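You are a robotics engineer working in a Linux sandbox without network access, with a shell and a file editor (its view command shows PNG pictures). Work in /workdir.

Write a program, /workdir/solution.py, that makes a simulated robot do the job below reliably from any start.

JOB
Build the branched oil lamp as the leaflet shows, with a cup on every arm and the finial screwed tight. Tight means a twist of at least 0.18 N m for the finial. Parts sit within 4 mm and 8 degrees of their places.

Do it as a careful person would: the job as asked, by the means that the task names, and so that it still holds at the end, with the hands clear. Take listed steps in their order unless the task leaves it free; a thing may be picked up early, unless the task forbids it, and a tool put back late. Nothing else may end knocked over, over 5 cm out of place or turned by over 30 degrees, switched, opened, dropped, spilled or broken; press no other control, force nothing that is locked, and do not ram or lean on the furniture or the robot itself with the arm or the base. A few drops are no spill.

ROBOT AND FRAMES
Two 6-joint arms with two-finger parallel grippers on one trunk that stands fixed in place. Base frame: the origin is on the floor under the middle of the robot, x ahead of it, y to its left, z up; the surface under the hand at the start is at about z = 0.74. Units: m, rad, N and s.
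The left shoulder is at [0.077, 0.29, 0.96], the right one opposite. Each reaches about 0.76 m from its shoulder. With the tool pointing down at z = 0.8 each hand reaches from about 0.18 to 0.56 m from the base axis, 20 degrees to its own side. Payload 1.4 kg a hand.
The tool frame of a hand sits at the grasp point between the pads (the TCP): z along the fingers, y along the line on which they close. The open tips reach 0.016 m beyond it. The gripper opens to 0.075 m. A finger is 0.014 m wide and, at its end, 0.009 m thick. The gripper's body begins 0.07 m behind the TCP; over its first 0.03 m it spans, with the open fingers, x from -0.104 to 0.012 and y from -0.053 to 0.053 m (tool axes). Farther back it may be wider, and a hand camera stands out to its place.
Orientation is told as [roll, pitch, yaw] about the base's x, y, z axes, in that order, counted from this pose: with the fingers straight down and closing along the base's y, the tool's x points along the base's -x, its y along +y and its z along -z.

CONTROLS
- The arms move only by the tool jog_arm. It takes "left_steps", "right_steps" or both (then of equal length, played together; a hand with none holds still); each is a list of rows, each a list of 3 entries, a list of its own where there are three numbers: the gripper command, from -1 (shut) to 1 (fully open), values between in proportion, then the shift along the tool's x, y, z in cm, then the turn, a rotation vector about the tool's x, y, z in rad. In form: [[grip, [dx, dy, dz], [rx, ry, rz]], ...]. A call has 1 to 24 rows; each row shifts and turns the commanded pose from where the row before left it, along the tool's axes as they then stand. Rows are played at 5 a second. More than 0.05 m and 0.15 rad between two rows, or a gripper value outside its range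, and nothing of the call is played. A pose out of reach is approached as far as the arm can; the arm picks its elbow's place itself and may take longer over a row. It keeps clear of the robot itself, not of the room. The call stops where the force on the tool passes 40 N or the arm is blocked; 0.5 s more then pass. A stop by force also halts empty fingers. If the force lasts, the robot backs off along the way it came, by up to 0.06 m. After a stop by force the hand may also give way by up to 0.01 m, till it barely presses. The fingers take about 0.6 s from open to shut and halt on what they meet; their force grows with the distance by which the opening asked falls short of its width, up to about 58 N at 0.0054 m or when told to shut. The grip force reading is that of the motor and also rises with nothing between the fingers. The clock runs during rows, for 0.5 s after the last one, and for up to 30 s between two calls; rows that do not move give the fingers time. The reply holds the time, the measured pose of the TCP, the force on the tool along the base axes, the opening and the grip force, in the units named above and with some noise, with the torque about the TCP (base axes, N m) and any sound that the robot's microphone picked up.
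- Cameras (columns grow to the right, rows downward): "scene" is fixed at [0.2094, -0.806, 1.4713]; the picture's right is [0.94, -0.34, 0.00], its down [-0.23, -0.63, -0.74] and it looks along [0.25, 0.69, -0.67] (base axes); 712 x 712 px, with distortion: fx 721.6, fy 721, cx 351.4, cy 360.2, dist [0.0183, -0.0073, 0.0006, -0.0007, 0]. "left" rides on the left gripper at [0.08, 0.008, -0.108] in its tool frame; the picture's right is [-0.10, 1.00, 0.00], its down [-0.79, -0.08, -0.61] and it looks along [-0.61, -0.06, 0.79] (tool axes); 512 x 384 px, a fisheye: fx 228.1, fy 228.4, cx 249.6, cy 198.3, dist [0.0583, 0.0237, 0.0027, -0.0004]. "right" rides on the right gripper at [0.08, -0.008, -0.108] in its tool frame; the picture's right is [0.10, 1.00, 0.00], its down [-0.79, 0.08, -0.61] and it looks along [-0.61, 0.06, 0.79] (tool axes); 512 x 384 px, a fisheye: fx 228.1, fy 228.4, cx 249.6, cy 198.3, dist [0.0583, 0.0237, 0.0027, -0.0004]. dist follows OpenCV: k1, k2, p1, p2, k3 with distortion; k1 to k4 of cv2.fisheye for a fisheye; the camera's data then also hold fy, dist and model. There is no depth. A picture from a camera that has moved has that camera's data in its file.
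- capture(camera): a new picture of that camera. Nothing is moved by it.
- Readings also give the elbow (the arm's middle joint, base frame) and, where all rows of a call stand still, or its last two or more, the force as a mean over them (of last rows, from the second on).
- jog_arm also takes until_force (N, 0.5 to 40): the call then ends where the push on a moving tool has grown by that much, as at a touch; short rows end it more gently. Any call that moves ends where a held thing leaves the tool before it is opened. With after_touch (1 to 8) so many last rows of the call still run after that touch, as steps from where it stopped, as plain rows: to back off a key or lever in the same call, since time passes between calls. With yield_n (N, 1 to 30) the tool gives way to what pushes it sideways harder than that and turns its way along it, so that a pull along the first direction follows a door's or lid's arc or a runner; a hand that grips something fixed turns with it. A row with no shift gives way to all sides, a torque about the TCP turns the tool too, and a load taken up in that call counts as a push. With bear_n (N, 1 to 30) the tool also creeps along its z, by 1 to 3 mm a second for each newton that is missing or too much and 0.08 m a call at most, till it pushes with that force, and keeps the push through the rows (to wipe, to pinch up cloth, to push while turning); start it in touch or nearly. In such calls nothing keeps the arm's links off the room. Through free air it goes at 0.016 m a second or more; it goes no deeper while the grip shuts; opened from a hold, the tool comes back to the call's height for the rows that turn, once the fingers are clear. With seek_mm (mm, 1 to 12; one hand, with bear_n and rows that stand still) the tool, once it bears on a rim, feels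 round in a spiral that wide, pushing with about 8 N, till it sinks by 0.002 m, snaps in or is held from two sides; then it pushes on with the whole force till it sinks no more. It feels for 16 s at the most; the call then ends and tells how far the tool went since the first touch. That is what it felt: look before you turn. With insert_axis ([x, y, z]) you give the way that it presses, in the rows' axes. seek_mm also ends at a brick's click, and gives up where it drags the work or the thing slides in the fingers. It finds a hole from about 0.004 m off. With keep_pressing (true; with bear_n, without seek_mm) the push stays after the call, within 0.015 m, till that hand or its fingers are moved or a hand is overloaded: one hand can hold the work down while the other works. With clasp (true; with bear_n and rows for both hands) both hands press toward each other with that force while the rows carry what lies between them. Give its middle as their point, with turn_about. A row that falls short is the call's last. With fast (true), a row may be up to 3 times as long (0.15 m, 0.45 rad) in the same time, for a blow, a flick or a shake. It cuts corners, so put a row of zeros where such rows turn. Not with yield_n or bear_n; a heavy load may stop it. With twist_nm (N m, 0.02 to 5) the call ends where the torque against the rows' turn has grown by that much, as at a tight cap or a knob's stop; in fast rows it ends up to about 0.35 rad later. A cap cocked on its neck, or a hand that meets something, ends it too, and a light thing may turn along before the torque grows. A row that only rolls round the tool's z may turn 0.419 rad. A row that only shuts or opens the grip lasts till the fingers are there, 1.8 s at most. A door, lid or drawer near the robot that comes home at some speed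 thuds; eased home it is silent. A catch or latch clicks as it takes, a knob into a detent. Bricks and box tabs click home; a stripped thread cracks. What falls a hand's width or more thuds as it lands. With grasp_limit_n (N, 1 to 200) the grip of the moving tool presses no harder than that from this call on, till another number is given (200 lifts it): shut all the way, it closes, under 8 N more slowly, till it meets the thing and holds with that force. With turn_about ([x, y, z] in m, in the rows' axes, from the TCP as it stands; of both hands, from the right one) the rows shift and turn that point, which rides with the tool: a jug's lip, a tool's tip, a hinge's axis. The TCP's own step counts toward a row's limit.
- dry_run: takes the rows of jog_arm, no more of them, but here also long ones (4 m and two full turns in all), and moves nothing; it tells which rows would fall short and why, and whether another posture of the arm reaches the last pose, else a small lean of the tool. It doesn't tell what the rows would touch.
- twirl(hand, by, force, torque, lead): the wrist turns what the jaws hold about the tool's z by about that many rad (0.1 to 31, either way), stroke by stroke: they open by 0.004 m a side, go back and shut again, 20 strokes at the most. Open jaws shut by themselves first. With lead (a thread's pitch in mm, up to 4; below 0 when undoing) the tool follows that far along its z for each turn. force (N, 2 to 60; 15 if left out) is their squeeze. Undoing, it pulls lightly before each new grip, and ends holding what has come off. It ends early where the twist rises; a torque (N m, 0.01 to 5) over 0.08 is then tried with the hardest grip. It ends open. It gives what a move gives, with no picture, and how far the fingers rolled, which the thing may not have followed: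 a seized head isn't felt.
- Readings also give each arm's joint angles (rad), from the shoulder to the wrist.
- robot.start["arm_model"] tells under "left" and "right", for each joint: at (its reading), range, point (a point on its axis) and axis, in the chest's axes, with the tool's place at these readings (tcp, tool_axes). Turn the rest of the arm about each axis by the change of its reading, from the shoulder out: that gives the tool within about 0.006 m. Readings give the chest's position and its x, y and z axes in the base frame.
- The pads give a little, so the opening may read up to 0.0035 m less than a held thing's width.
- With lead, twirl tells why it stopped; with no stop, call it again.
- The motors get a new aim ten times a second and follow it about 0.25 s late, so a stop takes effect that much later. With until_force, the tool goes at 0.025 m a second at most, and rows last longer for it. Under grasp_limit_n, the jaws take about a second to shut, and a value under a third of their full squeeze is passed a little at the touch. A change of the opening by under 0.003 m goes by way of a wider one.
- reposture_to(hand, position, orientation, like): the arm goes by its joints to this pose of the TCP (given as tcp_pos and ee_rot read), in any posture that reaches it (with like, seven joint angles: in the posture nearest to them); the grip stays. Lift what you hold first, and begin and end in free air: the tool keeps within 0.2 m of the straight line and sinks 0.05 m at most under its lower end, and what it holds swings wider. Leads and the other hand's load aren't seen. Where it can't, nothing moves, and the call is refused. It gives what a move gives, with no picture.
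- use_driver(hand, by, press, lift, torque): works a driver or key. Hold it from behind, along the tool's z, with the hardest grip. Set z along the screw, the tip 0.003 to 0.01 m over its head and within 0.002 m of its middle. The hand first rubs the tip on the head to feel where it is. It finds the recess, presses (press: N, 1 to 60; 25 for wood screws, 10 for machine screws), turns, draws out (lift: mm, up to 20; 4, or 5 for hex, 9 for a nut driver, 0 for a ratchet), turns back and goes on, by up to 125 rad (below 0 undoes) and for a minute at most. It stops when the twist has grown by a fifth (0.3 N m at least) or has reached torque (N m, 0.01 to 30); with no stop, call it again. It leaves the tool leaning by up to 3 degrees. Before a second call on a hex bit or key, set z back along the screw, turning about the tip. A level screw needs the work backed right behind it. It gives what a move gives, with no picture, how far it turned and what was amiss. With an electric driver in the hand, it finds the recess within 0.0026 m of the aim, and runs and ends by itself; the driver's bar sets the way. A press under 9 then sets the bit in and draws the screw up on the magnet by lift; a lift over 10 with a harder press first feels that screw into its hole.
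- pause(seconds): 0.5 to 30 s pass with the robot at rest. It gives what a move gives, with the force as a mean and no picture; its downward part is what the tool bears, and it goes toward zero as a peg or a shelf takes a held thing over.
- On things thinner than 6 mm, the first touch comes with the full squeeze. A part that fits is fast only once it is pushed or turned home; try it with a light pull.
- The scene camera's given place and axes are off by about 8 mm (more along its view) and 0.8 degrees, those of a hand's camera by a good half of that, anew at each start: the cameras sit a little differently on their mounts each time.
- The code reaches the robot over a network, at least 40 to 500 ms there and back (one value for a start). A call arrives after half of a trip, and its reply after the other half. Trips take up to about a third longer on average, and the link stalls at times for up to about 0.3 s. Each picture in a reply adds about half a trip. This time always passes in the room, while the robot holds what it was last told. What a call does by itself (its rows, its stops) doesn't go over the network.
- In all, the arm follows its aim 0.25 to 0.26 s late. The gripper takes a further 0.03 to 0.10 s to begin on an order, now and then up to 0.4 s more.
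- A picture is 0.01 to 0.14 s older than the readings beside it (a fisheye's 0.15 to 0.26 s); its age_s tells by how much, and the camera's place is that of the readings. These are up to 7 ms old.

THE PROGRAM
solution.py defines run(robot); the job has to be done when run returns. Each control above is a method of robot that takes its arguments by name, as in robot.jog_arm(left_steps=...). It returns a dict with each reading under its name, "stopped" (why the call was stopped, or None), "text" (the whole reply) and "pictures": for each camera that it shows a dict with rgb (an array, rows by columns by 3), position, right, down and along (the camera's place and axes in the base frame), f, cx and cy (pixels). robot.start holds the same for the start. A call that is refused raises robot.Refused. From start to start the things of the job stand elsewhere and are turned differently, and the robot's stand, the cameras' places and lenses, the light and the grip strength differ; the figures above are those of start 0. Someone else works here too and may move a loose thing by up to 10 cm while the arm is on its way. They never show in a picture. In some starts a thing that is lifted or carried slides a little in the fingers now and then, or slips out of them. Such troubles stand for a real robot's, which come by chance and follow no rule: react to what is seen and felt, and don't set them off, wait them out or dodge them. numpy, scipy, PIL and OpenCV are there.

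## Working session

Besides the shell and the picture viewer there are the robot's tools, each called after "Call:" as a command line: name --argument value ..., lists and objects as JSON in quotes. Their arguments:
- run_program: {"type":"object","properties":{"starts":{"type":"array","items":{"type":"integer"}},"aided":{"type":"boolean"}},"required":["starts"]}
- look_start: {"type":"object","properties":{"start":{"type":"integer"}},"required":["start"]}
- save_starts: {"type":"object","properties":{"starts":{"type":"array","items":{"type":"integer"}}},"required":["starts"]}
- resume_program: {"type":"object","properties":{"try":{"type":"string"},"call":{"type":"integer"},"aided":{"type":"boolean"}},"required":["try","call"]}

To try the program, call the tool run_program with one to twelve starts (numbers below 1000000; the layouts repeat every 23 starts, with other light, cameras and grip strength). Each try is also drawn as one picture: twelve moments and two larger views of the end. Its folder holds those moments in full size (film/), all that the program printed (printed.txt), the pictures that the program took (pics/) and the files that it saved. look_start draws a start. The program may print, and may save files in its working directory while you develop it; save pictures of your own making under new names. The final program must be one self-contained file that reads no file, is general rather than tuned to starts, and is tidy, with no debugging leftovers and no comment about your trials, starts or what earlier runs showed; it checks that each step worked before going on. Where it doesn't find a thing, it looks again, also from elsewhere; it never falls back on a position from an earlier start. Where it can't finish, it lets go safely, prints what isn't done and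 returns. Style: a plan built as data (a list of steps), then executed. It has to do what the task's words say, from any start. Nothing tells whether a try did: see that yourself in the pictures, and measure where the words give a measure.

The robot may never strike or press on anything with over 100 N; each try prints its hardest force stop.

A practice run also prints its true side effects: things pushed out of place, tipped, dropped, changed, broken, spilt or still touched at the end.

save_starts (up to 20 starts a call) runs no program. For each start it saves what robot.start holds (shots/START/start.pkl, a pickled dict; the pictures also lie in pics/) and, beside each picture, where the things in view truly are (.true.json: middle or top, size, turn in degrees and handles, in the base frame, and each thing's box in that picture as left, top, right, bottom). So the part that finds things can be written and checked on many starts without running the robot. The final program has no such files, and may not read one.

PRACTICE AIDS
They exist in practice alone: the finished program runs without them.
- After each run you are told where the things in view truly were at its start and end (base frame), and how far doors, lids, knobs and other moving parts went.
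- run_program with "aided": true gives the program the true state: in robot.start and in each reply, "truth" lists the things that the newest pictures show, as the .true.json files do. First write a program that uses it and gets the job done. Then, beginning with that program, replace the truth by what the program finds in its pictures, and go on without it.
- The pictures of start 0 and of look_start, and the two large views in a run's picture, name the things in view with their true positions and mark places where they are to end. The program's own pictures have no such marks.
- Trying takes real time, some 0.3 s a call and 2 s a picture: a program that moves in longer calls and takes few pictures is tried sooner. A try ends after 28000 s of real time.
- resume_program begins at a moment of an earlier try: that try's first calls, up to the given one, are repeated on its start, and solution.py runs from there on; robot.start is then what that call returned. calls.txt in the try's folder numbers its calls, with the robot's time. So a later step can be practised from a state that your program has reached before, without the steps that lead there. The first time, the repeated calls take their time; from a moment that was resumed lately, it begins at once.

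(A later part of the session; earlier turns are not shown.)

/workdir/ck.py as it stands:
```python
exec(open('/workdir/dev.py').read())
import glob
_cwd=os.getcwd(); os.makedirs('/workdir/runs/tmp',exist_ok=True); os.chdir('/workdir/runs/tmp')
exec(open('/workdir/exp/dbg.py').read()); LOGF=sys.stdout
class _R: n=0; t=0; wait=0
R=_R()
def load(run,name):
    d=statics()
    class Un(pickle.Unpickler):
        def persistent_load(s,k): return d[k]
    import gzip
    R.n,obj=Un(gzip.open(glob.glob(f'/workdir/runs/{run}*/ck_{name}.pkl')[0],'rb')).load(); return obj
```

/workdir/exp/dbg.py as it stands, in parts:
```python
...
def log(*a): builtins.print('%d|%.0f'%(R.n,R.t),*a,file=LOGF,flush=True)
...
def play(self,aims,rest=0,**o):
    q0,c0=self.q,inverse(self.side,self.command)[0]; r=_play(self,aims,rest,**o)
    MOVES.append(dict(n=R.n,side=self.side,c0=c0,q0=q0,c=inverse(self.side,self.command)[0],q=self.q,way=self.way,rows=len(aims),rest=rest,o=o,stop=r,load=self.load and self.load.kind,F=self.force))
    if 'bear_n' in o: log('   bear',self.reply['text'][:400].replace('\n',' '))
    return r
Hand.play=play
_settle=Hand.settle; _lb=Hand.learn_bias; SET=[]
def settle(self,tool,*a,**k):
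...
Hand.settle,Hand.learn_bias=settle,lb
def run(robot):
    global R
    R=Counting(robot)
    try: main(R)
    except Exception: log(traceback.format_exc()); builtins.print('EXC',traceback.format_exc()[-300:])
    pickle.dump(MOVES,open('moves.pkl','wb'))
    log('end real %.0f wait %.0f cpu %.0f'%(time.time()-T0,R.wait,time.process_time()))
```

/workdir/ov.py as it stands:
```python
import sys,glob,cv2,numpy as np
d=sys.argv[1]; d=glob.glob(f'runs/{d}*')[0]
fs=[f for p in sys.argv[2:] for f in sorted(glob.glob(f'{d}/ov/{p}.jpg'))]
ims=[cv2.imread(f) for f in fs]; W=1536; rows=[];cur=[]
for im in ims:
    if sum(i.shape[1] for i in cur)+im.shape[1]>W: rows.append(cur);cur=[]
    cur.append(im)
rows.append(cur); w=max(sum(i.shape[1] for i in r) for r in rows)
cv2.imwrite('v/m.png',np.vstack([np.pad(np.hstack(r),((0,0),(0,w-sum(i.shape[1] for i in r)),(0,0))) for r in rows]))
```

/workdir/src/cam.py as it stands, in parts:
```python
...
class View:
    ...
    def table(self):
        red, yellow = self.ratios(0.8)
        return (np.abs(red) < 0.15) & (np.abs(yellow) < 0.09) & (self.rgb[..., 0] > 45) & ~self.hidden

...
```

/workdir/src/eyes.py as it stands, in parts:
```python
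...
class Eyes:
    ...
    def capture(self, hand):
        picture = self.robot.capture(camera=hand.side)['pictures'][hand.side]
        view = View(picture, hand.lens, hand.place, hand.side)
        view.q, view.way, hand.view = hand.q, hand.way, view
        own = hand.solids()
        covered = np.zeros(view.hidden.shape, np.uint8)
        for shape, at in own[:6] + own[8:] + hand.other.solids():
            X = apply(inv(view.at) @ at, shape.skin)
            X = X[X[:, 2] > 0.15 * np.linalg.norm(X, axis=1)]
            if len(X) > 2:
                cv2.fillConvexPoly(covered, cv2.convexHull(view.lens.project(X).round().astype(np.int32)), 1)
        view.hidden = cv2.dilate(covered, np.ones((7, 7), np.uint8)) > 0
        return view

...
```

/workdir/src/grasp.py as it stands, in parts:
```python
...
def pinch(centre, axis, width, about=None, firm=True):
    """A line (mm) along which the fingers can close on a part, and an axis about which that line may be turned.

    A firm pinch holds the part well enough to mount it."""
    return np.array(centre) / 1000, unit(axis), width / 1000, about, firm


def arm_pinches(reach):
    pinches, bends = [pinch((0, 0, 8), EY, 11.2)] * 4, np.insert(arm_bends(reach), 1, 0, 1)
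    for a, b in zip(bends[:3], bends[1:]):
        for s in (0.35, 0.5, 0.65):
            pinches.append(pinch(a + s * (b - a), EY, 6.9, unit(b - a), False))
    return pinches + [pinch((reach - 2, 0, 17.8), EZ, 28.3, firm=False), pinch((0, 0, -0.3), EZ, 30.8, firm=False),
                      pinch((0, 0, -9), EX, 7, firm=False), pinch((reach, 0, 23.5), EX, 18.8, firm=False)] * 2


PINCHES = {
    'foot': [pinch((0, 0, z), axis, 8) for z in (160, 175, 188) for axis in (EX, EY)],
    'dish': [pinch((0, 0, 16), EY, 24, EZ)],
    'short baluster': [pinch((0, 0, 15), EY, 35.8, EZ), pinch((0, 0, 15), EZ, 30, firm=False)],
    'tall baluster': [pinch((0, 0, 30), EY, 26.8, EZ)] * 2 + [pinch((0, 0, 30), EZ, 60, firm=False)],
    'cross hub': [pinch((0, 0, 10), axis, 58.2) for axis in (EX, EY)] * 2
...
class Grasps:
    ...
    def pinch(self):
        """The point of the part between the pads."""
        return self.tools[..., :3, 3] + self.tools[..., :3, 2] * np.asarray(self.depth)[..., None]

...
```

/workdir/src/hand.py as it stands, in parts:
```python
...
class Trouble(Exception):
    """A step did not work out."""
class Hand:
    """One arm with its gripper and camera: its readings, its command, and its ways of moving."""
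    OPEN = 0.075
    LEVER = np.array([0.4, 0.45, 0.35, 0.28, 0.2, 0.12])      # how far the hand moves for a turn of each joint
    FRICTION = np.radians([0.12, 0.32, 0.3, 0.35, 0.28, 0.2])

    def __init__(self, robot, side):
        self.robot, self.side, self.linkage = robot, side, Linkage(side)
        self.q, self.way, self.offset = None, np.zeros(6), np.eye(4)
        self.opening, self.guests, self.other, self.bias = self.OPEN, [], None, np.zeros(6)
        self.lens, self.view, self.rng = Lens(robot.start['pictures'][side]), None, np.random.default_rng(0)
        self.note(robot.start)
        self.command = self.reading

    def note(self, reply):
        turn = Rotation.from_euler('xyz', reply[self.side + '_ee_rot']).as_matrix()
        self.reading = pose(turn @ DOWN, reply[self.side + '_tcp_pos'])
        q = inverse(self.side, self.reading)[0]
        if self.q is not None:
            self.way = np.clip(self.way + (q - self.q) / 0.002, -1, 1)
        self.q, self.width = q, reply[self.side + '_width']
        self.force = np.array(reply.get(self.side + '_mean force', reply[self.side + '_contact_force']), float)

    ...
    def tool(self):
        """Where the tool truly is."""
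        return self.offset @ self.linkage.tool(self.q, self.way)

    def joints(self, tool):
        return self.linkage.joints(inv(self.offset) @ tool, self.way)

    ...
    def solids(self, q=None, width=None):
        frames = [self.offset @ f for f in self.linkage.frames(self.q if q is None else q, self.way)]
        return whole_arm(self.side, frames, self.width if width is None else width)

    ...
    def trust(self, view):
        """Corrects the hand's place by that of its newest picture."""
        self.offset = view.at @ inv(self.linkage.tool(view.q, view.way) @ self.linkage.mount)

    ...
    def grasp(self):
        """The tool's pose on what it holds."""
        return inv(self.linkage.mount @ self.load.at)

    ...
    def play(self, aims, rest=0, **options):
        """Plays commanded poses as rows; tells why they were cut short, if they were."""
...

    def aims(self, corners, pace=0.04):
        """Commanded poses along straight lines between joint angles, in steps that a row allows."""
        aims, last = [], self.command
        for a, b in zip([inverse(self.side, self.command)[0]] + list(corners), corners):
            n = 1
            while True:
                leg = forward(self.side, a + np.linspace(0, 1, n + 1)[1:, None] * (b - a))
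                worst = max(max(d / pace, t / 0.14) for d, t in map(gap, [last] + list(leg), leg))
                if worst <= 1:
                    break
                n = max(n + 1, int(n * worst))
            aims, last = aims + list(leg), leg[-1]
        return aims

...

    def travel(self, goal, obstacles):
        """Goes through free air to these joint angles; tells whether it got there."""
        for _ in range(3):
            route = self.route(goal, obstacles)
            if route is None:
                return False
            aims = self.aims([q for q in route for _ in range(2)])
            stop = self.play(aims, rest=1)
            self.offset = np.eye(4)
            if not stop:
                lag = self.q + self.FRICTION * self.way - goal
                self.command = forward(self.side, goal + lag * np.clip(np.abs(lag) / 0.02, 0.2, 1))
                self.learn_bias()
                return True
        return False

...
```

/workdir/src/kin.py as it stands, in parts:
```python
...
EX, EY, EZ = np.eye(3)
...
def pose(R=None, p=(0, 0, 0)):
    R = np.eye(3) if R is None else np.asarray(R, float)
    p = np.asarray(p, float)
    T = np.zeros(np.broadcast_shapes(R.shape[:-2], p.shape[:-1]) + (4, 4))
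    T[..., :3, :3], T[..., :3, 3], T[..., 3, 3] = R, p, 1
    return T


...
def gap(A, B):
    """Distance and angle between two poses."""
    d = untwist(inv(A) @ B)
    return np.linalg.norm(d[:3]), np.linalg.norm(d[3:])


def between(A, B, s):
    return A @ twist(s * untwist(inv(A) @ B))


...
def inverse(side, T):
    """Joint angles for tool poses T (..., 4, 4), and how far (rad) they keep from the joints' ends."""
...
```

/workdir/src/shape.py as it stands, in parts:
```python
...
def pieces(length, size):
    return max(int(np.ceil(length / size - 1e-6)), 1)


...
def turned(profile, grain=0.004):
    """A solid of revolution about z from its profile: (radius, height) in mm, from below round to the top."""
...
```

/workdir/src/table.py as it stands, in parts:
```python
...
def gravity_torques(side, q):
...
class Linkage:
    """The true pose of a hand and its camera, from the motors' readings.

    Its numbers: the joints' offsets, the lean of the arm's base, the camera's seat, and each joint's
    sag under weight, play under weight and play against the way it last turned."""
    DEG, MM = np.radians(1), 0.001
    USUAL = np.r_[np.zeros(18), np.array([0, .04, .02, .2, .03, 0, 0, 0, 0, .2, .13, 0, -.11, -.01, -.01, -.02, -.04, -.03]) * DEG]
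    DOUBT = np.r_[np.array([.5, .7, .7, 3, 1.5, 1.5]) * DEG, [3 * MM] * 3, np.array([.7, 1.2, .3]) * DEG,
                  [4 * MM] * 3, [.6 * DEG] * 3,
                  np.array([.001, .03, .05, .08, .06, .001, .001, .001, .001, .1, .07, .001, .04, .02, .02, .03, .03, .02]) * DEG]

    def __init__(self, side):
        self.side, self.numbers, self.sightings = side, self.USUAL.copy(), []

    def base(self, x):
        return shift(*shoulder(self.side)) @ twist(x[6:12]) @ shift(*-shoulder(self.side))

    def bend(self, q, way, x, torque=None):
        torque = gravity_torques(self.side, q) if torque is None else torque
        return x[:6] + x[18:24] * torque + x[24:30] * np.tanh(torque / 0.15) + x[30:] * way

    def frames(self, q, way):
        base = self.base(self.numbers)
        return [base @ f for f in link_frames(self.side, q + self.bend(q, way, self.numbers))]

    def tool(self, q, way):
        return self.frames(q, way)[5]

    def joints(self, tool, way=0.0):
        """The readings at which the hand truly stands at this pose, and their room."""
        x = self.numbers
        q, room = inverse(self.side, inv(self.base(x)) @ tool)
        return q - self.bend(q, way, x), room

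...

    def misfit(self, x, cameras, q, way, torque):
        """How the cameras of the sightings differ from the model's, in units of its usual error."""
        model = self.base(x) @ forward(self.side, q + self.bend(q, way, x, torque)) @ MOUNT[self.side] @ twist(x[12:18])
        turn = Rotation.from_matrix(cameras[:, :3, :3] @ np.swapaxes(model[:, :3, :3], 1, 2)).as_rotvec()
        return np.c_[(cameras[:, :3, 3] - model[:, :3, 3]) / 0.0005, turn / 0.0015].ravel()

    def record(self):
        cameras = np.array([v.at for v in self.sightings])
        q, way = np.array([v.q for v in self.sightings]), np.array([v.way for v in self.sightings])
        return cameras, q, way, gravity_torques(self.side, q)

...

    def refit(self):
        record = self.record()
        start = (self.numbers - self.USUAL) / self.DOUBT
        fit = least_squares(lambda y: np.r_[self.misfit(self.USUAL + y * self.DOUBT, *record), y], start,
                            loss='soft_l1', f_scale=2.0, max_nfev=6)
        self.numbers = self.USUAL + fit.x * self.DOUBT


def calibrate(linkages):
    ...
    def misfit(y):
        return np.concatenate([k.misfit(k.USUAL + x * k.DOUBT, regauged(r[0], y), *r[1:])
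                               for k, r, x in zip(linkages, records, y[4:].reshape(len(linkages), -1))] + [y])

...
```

```bash
cd /workdir; export OMP_NUM_THREADS=1; sed -i 's/pinches, bends = \[pinch((0, 0, 8), EY, 11.2)\] \* 4/pinches, bends = [pinch((0, 0, z), EY, 11.2) for z in (9, 10, 11, 12)]/' src/grasp.py; (python3 t12.py "[(0.33,-0.08),(0.365,-0.04)]" > /tmp/a.txt &  python3 t12.py "[(0.365,-0.12),(0.42,-0.1)]" > /tmp/b.txt; wait); cat /tmp/a.txt /tmp/b.txt
```

```text
(0.33, -0.08)  0 R  1.2  1.2    -  2.0 |  0.7  0.7  0.6  0.6 | tb  1.4 sa  1.3  1.0  1.6  1.3  L    -  2.0  2.6    - |  0.8  0.7  0.7  0.8    -  1.1  1.7  1.7
(0.33, -0.08) 22 R  1.2  1.1    -  1.2 |  0.7  0.6  0.6  0.6 | tb  1.3 sa  1.3  1.0  1.6  1.1  L    -  2.0  1.4    - |  0.7  0.7  0.7  0.9    -  1.0    -  1.5
(0.33, -0.08) 45 R  1.2  1.1  2.2  1.2 |  0.7  0.6  0.6  0.6 | tb  1.4 sa  1.3  1.2  1.6  1.0  L  1.5  2.0    -    - |  0.7  0.7  0.7  0.9    -  1.0    -  1.6
(0.33, -0.08) 67 R  1.2  1.3  2.2  1.2 |  0.7  0.6  0.6  0.7 | tb  1.2 sa  1.3  1.2  1.6  1.0  L  1.8    -    -    - |  0.7  0.7  0.8  0.9  1.8  1.1    -  1.6
(0.365, -0.04)  0 R  1.3  1.2  2.2  2.2 |  0.7  0.7  0.6  0.6 | tb  1.2 sa  1.4  1.1  1.6  1.2  L    -  2.1  2.1    - |  0.8  0.7  0.7  0.8    -  1.1  1.7  1.7
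(0.365, -0.04) 22 R  1.3  1.2  2.1  1.3 |  0.7  0.7  0.6  0.6 | tb  1.3 sa  1.4  1.1  1.5  1.3  L    -  2.0  1.3    - |  0.7  0.7  0.7  0.9    -  1.0  2.0  1.5
(0.365, -0.04) 45 R  1.3  1.1  2.1  1.2 |  0.8  0.6  0.6  0.6 | tb  1.4 sa  1.4  1.3  1.5  1.1  L  1.6  1.9  1.8    - |  0.7  0.7  0.7  0.9    -  1.0    -  1.5
(0.365, -0.04) 67 R  1.3  1.4  2.1  1.2 |  0.7  0.6  0.6  0.7 | tb  1.2 sa  1.4  1.3  1.6  1.1  L  1.4  2.0    -    - |  0.7  0.7  0.8  0.8  1.8  1.1    -  1.6
(0.365, -0.12)  0 R  1.2  1.2  2.2  1.5 |  0.7  0.6  0.6  0.6 | tb  1.3 sa  1.3  1.0  1.6  1.6  L    -  2.0  2.1    - |  1.1  0.7  0.7  1.2    -  1.1  1.8    -
(0.365, -0.12) 22 R  1.2  1.2  2.2  1.1 |  0.7  0.6  0.6  0.6 | tb  1.4 sa  1.3  1.2  1.5  1.1  L    -  1.9    -    - |  0.8  0.7  0.7  1.6    -  1.0    -    -
(0.365, -0.12) 45 R  1.2  1.1  2.2  1.2 |  0.7  0.6  0.6  0.6 | tb  1.4 sa  1.3  1.2  1.6  1.0  L    -  1.9    -    - |  0.8  0.7  0.8  1.5    -  1.0    -    -
(0.365, -0.12) 67 R  1.2  1.7  2.2  1.2 |  0.7  0.6  0.6  0.7 | tb  1.2 sa  1.3  1.3  1.6  1.0  L  1.9  2.0    -    - |  0.7  0.7  0.9  1.2  2.1  1.1    -    -
(0.42, -0.1)  0 R  1.4  1.2  2.1  1.5 |  0.7  0.7  0.6  0.6 | tb  1.2 sa  1.4  1.2  1.6  1.2  L    -  2.1  2.1    - |  1.2  0.7  0.7  1.3    -  1.3  1.9    -
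(0.42, -0.1) 22 R  1.4  1.2  2.0  1.2 |  0.8  0.7  0.6  0.7 | tb  1.3 sa  1.4  1.2  1.5  1.2  L    -  2.0  2.3    - |  1.0  0.7  0.8  1.9    -  1.1    -    -
(0.42, -0.1) 45 R  1.4  1.2  2.1  1.3 |  0.8  0.6  0.6  0.7 | tb  1.3 sa  1.4  1.4  1.5  1.2  L    -  1.9    -    - |  0.8  0.7  0.9  3.2    -  1.0    -    -
(0.42, -0.1) 67 R  1.3  2.2  2.1  1.3 |  0.7  0.6  0.6  0.7 | tb  1.2 sa  1.4  1.2  1.6  1.1  L  1.8  2.0    -    - |  0.7  0.7  1.0  1.6    -  1.1    -    -
```

```bash
cd /workdir; ls runs/013_start26/pics | tr '\n' ' '; python3 ov.py 013 0239 0242 0245 0247 0262 0272 0285 0288 0293
```

```text
233_right.json 233_right.png 238_right.json 238_right.png 243_right.json 243_right.png 249_right.json 249_right.png 256_right.json 256_right.png 260_right.json 260_right.png 268_right.json 268_right.png 273_left.json 273_left.png 278_left.json 278_left.png 281_left.json 281_left.png 284_left.json 284_left.png 286_left.json 286_left.png 292_left.json 292_left.png 297_left.json 297_left.png 302_left.json 302_left.png 307_left.json 307_left.png 310_left.json 310_left.png 313_left.json 313_left.png 317_left.json 317_left.png 322_left.json 322_left.png 327_left.json 327_left.png 330_left.json 330_left.png 332_left.json 332_left.png 336_right.json 336_right.png 340_left.json 340_left.png 345_left.json 345_left.png 350_left.json 350_left.png 356_left.json 356_left.png 361_left.json 361_left.png 363_left.json 363_left.png 366_left.json 366_left.png 
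```

View /workdir/v/m.png

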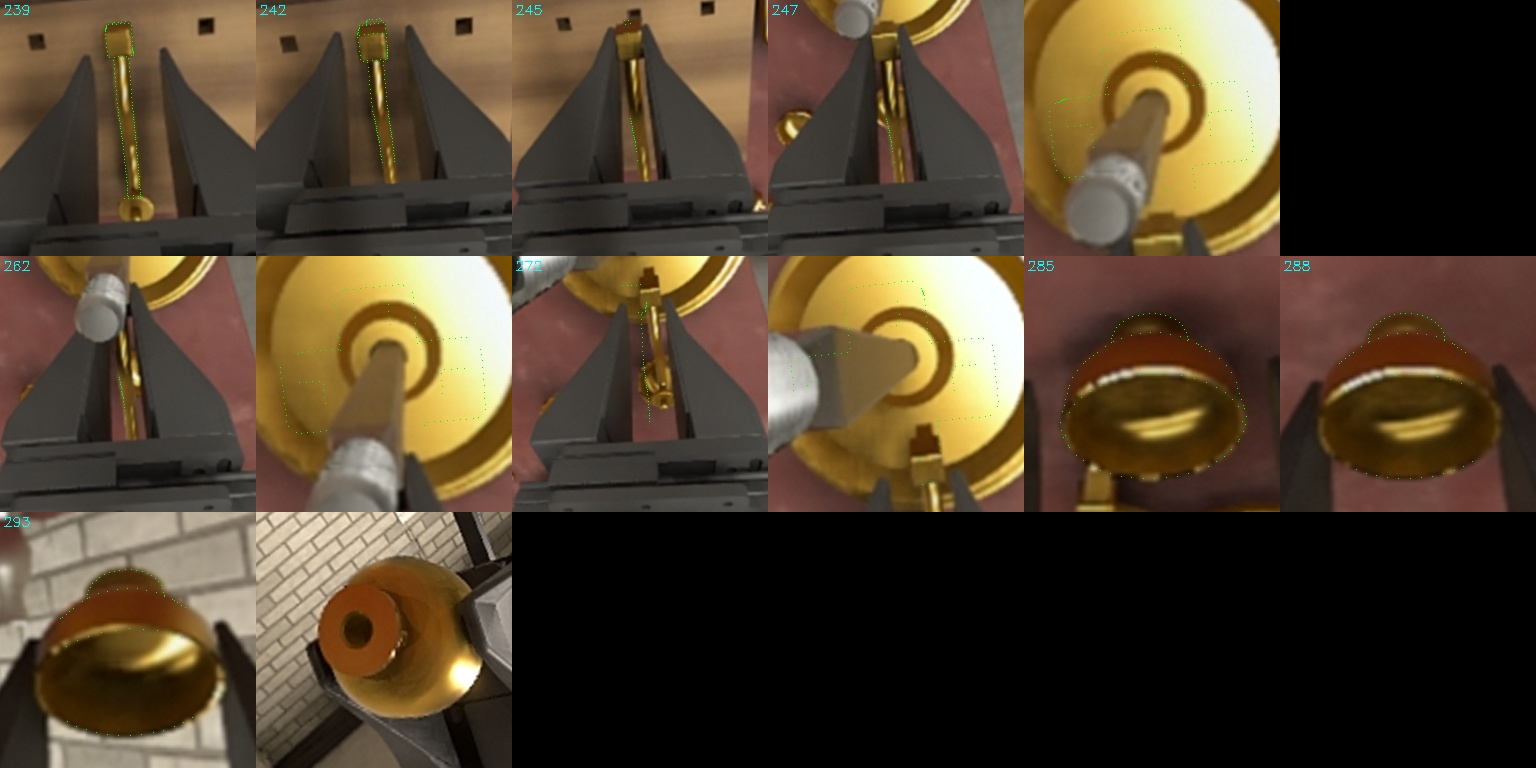

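```bash
cd /workdir; cp -r src src_ctx4; python3 - <<'E'
def sub(p,*pairs):
    s=open(p).read()
    for a,b in pairs:
        assert a in s,(p,a)
        s=s.replace(a,b)
    open(p,'w').write(s)
sub('src/table.py',
("""and each joint's
    sag under weight, play under weight and play against the way it last turned.\"\"\"""","""and each joint's
    sag and play under weight.\"\"\""""),
("np.array([0, .04, .02, .2, .03, 0, 0, 0, 0, .2, .13, 0, -.11, -.01, -.01, -.02, -.04, -.03]) * DEG]","np.array([0, .04, .02, .2, .03, 0, 0, 0, 0, .2, .13, 0]) * DEG]"),
(", .1, .07, .001, .04, .02, .02, .03, .03, .02]) * DEG]",", .1, .07, .001]) * DEG]"),
("def bend(self, q, way, x, torque=None)","def bend(self, q, x, torque=None)"),
("x[24:30] * np.tanh(torque / 0.15) + x[30:] * way","x[24:] * np.tanh(torque / 0.15)"),
("def frames(self, q, way)","def frames(self, q)"),("self.bend(q, way, self.numbers)","self.bend(q, self.numbers)"),
("def tool(self, q, way):\n        return self.frames(q, way)[5]","def tool(self, q):\n        return self.frames(q)[5]"),
("def joints(self, tool, way=0.0)","def joints(self, tool)"),("self.bend(q, way, x)","self.bend(q, x)"),
("cameras, q, way, torque)","cameras, q, torque)"),("self.bend(q, way, x, torque)","self.bend(q, x, torque)"),
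("""        cameras = np.array([v.at for v in self.sightings])
        q, way = np.array([v.q for v in self.sightings]), np.array([v.way for v in self.sightings])
        return cameras, q, way, gravity_torques(self.side, q)""","""        q = np.array([v.q for v in self.sightings])
        return np.array([v.at for v in self.sightings]), q, gravity_torques(self.side, q)"""),
("""
    def refit(self):
        record = self.record()
        start = (self.numbers - self.USUAL) / self.DOUBT
        fit = least_squares(lambda y: np.r_[self.misfit(self.USUAL + y * self.DOUBT, *record), y], start,
                            loss='soft_l1', f_scale=2.0, max_nfev=6)
        self.numbers = self.USUAL + fit.x * self.DOUBT
""",""))
sub('src/eyes.py',("view.q, view.way, hand.view = hand.q, hand.way, view","view.q, hand.view = hand.q, view"),("tool(view.q, view.way)","tool(view.q)"))
s=open('src/hand.py').read()
a=s.index("    def travel("); s=s[:a]+'''    def follow(self, tools, shake=False, **options):
        """Leads the tool along true poses, making up for the joints' friction."""
        path, room = self.joints(np.array(tools))
        if room.min() < -0.25:
            return 'out of reach'
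        corners, way = [], np.zeros(6)
        for last, q in zip([self.q] + list(path), path):
            way = np.clip(way + (q - last) / 0.002, -1, 1)
            corners.append(q + np.abs(self.FRICTION) * way)
        if shake:
            corners[-1:] = path[-1] + np.outer(self.SHAKE, self.FRICTION)
        return self.play(self.aims(corners), 1, **options)

    def glide(self, tool, pace=0.015, **options):
        """Moves the tool straight to a true pose."""
        start = self.tool
        distance, angle = gap(start, tool)
        n = max(pieces(distance, pace), pieces(angle, 0.1))
        return self.follow([between(start, tool, s) for s in np.arange(1, n + 1) / n], **options)

    def settle(self, tool, within=0.0012, tries=3):
        """Glides through free air to a pose, and corrects till the readings agree."""
        for _ in range(tries):
            if self.glide(tool, shake=True):
                raise Trouble(f'the {self.side} hand was held up')
            distance, angle = gap(self.tool, tool)
            self.command = between(self.command, self.reading, 0.6 if distance < 0.002 else 1)
            if distance < within and angle < 10 * within:
                break

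    def travel(self, goal, obstacles):
        """Goes through free air to these joint angles; tells whether it got there."""
        for _ in range(3):
            route = self.route(goal, obstacles)
            if route is None:
                return False
            corners = [q for q in route for _ in range(2)] + list(goal + np.outer(self.SHAKE, self.FRICTION))
            stop = self.play(self.aims(corners), 1)
            self.offset, self.command = np.eye(4), self.reading
            if not stop:
                return True
        return False

    def grip(self, opening, **options):
        self.opening = min(opening, self.OPEN)
        return self.play([], 2, **options)
'''
open('src/hand.py','w').write(s)
sub('src/hand.py',
("    FRICTION = np.radians([0.12, 0.32, 0.3, 0.35, 0.28, 0.2])\n","""    FRICTION = np.radians([0.14, 0.45, -0.35, 0.32, 0.14, -0.17])     # how far each joint may stick off its aim
    SHAKE = np.r_[np.linspace(2, 0.4, 14) * (-1) ** np.arange(14), 0]     # a dying shake brings the joints to their aims
"""),
("self.q, self.way, self.offset = None, np.zeros(6), np.eye(4)\n        self.opening, self.guests, self.other, self.bias = self.OPEN, [], None, np.zeros(6)",
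 "self.offset, self.opening, self.guests, self.hold, self.other = np.eye(4), self.OPEN, [], None, None"),
("""        q = inverse(self.side, self.reading)[0]
        if self.q is not None:
            self.way = np.clip(self.way + (q - self.q) / 0.002, -1, 1)
        self.q, self.width = q, reply""","""        self.q, self.width = inverse(self.side, self.reading)[0], reply"""),
("tool(self.q, self.way)","tool(self.q)"),("@ tool, self.way)","@ tool)"),("else q, self.way)","else q)"),("tool(view.q, view.way)","tool(view.q)"),
("def aims(self, corners, pace=0.04)","def aims(self, corners)"),("d / pace, t","d / 0.04, t"))
sub('src/grasp.py',
("'foot': [pinch((0, 0, z), axis, 8) for z in (160, 175, 188) for axis in (EX, EY)],","'foot': [pinch((0, 0, z), axis, 8) for z in (50, 65, 80, 110, 165, 185) for axis in (EX, EY)],"),
("[pinch((0, 0, 30), EY, 26.8, EZ)] * 2 + [","[pinch((0, 0, 30), EY, 26.8, EZ), pinch((0, 0, 58), EY, 24.8, EZ), "),
)
sub('exp/dbg.py',("way=self.way,",""))
s=open('exp/dbg.py').read(); a=s.index("_settle=Hand.settle"); b=s.index("def run(robot)")
s=s[:a]+'''_settle=Hand.settle; _glide=Hand.glide; SET=[]
def settle(self,tool,*a,**k):
    SET[:]=[0]
    try: _settle(self,tool,*a,**k)
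    finally: log('   settle',*SET[1:]); SET[:]=[]
def glide(self,tool,*a,**k):
    r=_glide(self,tool,*a,**k); e=((self.tool[:3,3]-tool[:3,3])*1e3).round(1)
    if SET: SET.append(e)
    else: log('   glide',e,'F',self.force.round(0),'w %.1f'%(self.width*1e3),r or '')
    return r
Hand.settle,Hand.glide=settle,glide
'''+s[b:]
s=s.replace("self.reply['text'][:400].replace('\\n',' ')","[l for l in self.reply['text'].split('\\n') if not l.startswith(('left_','right_','chest','truth'))]")
open('exp/dbg.py','w').write(s)
E
grep -n "way" src/table.py src/eyes.py src/hand.py | head -20; tail -12 runs/013_start26/calls.txt | cut -c1-200
```

```text
src/hand.py:10:    """One arm with its gripper and camera: its readings, its command, and its ways of moving."""
src/hand.py:116:        away = [moved(T, d) for T in tools for d in (0.05 * EZ, 0.12 * EZ, 0.2 * EZ, -0.07 * T[:3, 2])]
src/hand.py:117:        lifted, reach = inverse(self.side, np.array(away))
src/hand.py:151:        corners, way = [], np.zeros(6)
src/hand.py:153:            way = np.clip(way + (q - last) / 0.002, -1, 1)
src/hand.py:154:            corners.append(q + np.abs(self.FRICTION) * way)
311 423.4 s jog_arm
312 423.4 s capture
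313 424.6 s jog_arm
314 425.5 s jog_arm
315 426.5 s jog_arm
316 427.5 s jog_arm
317 427.5 s capture
318 429.1 s jog_arm
319 429.2 s capture
320 430.6 s jog_arm
321 432.0 s jog_arm
322 432.0 s capture
```

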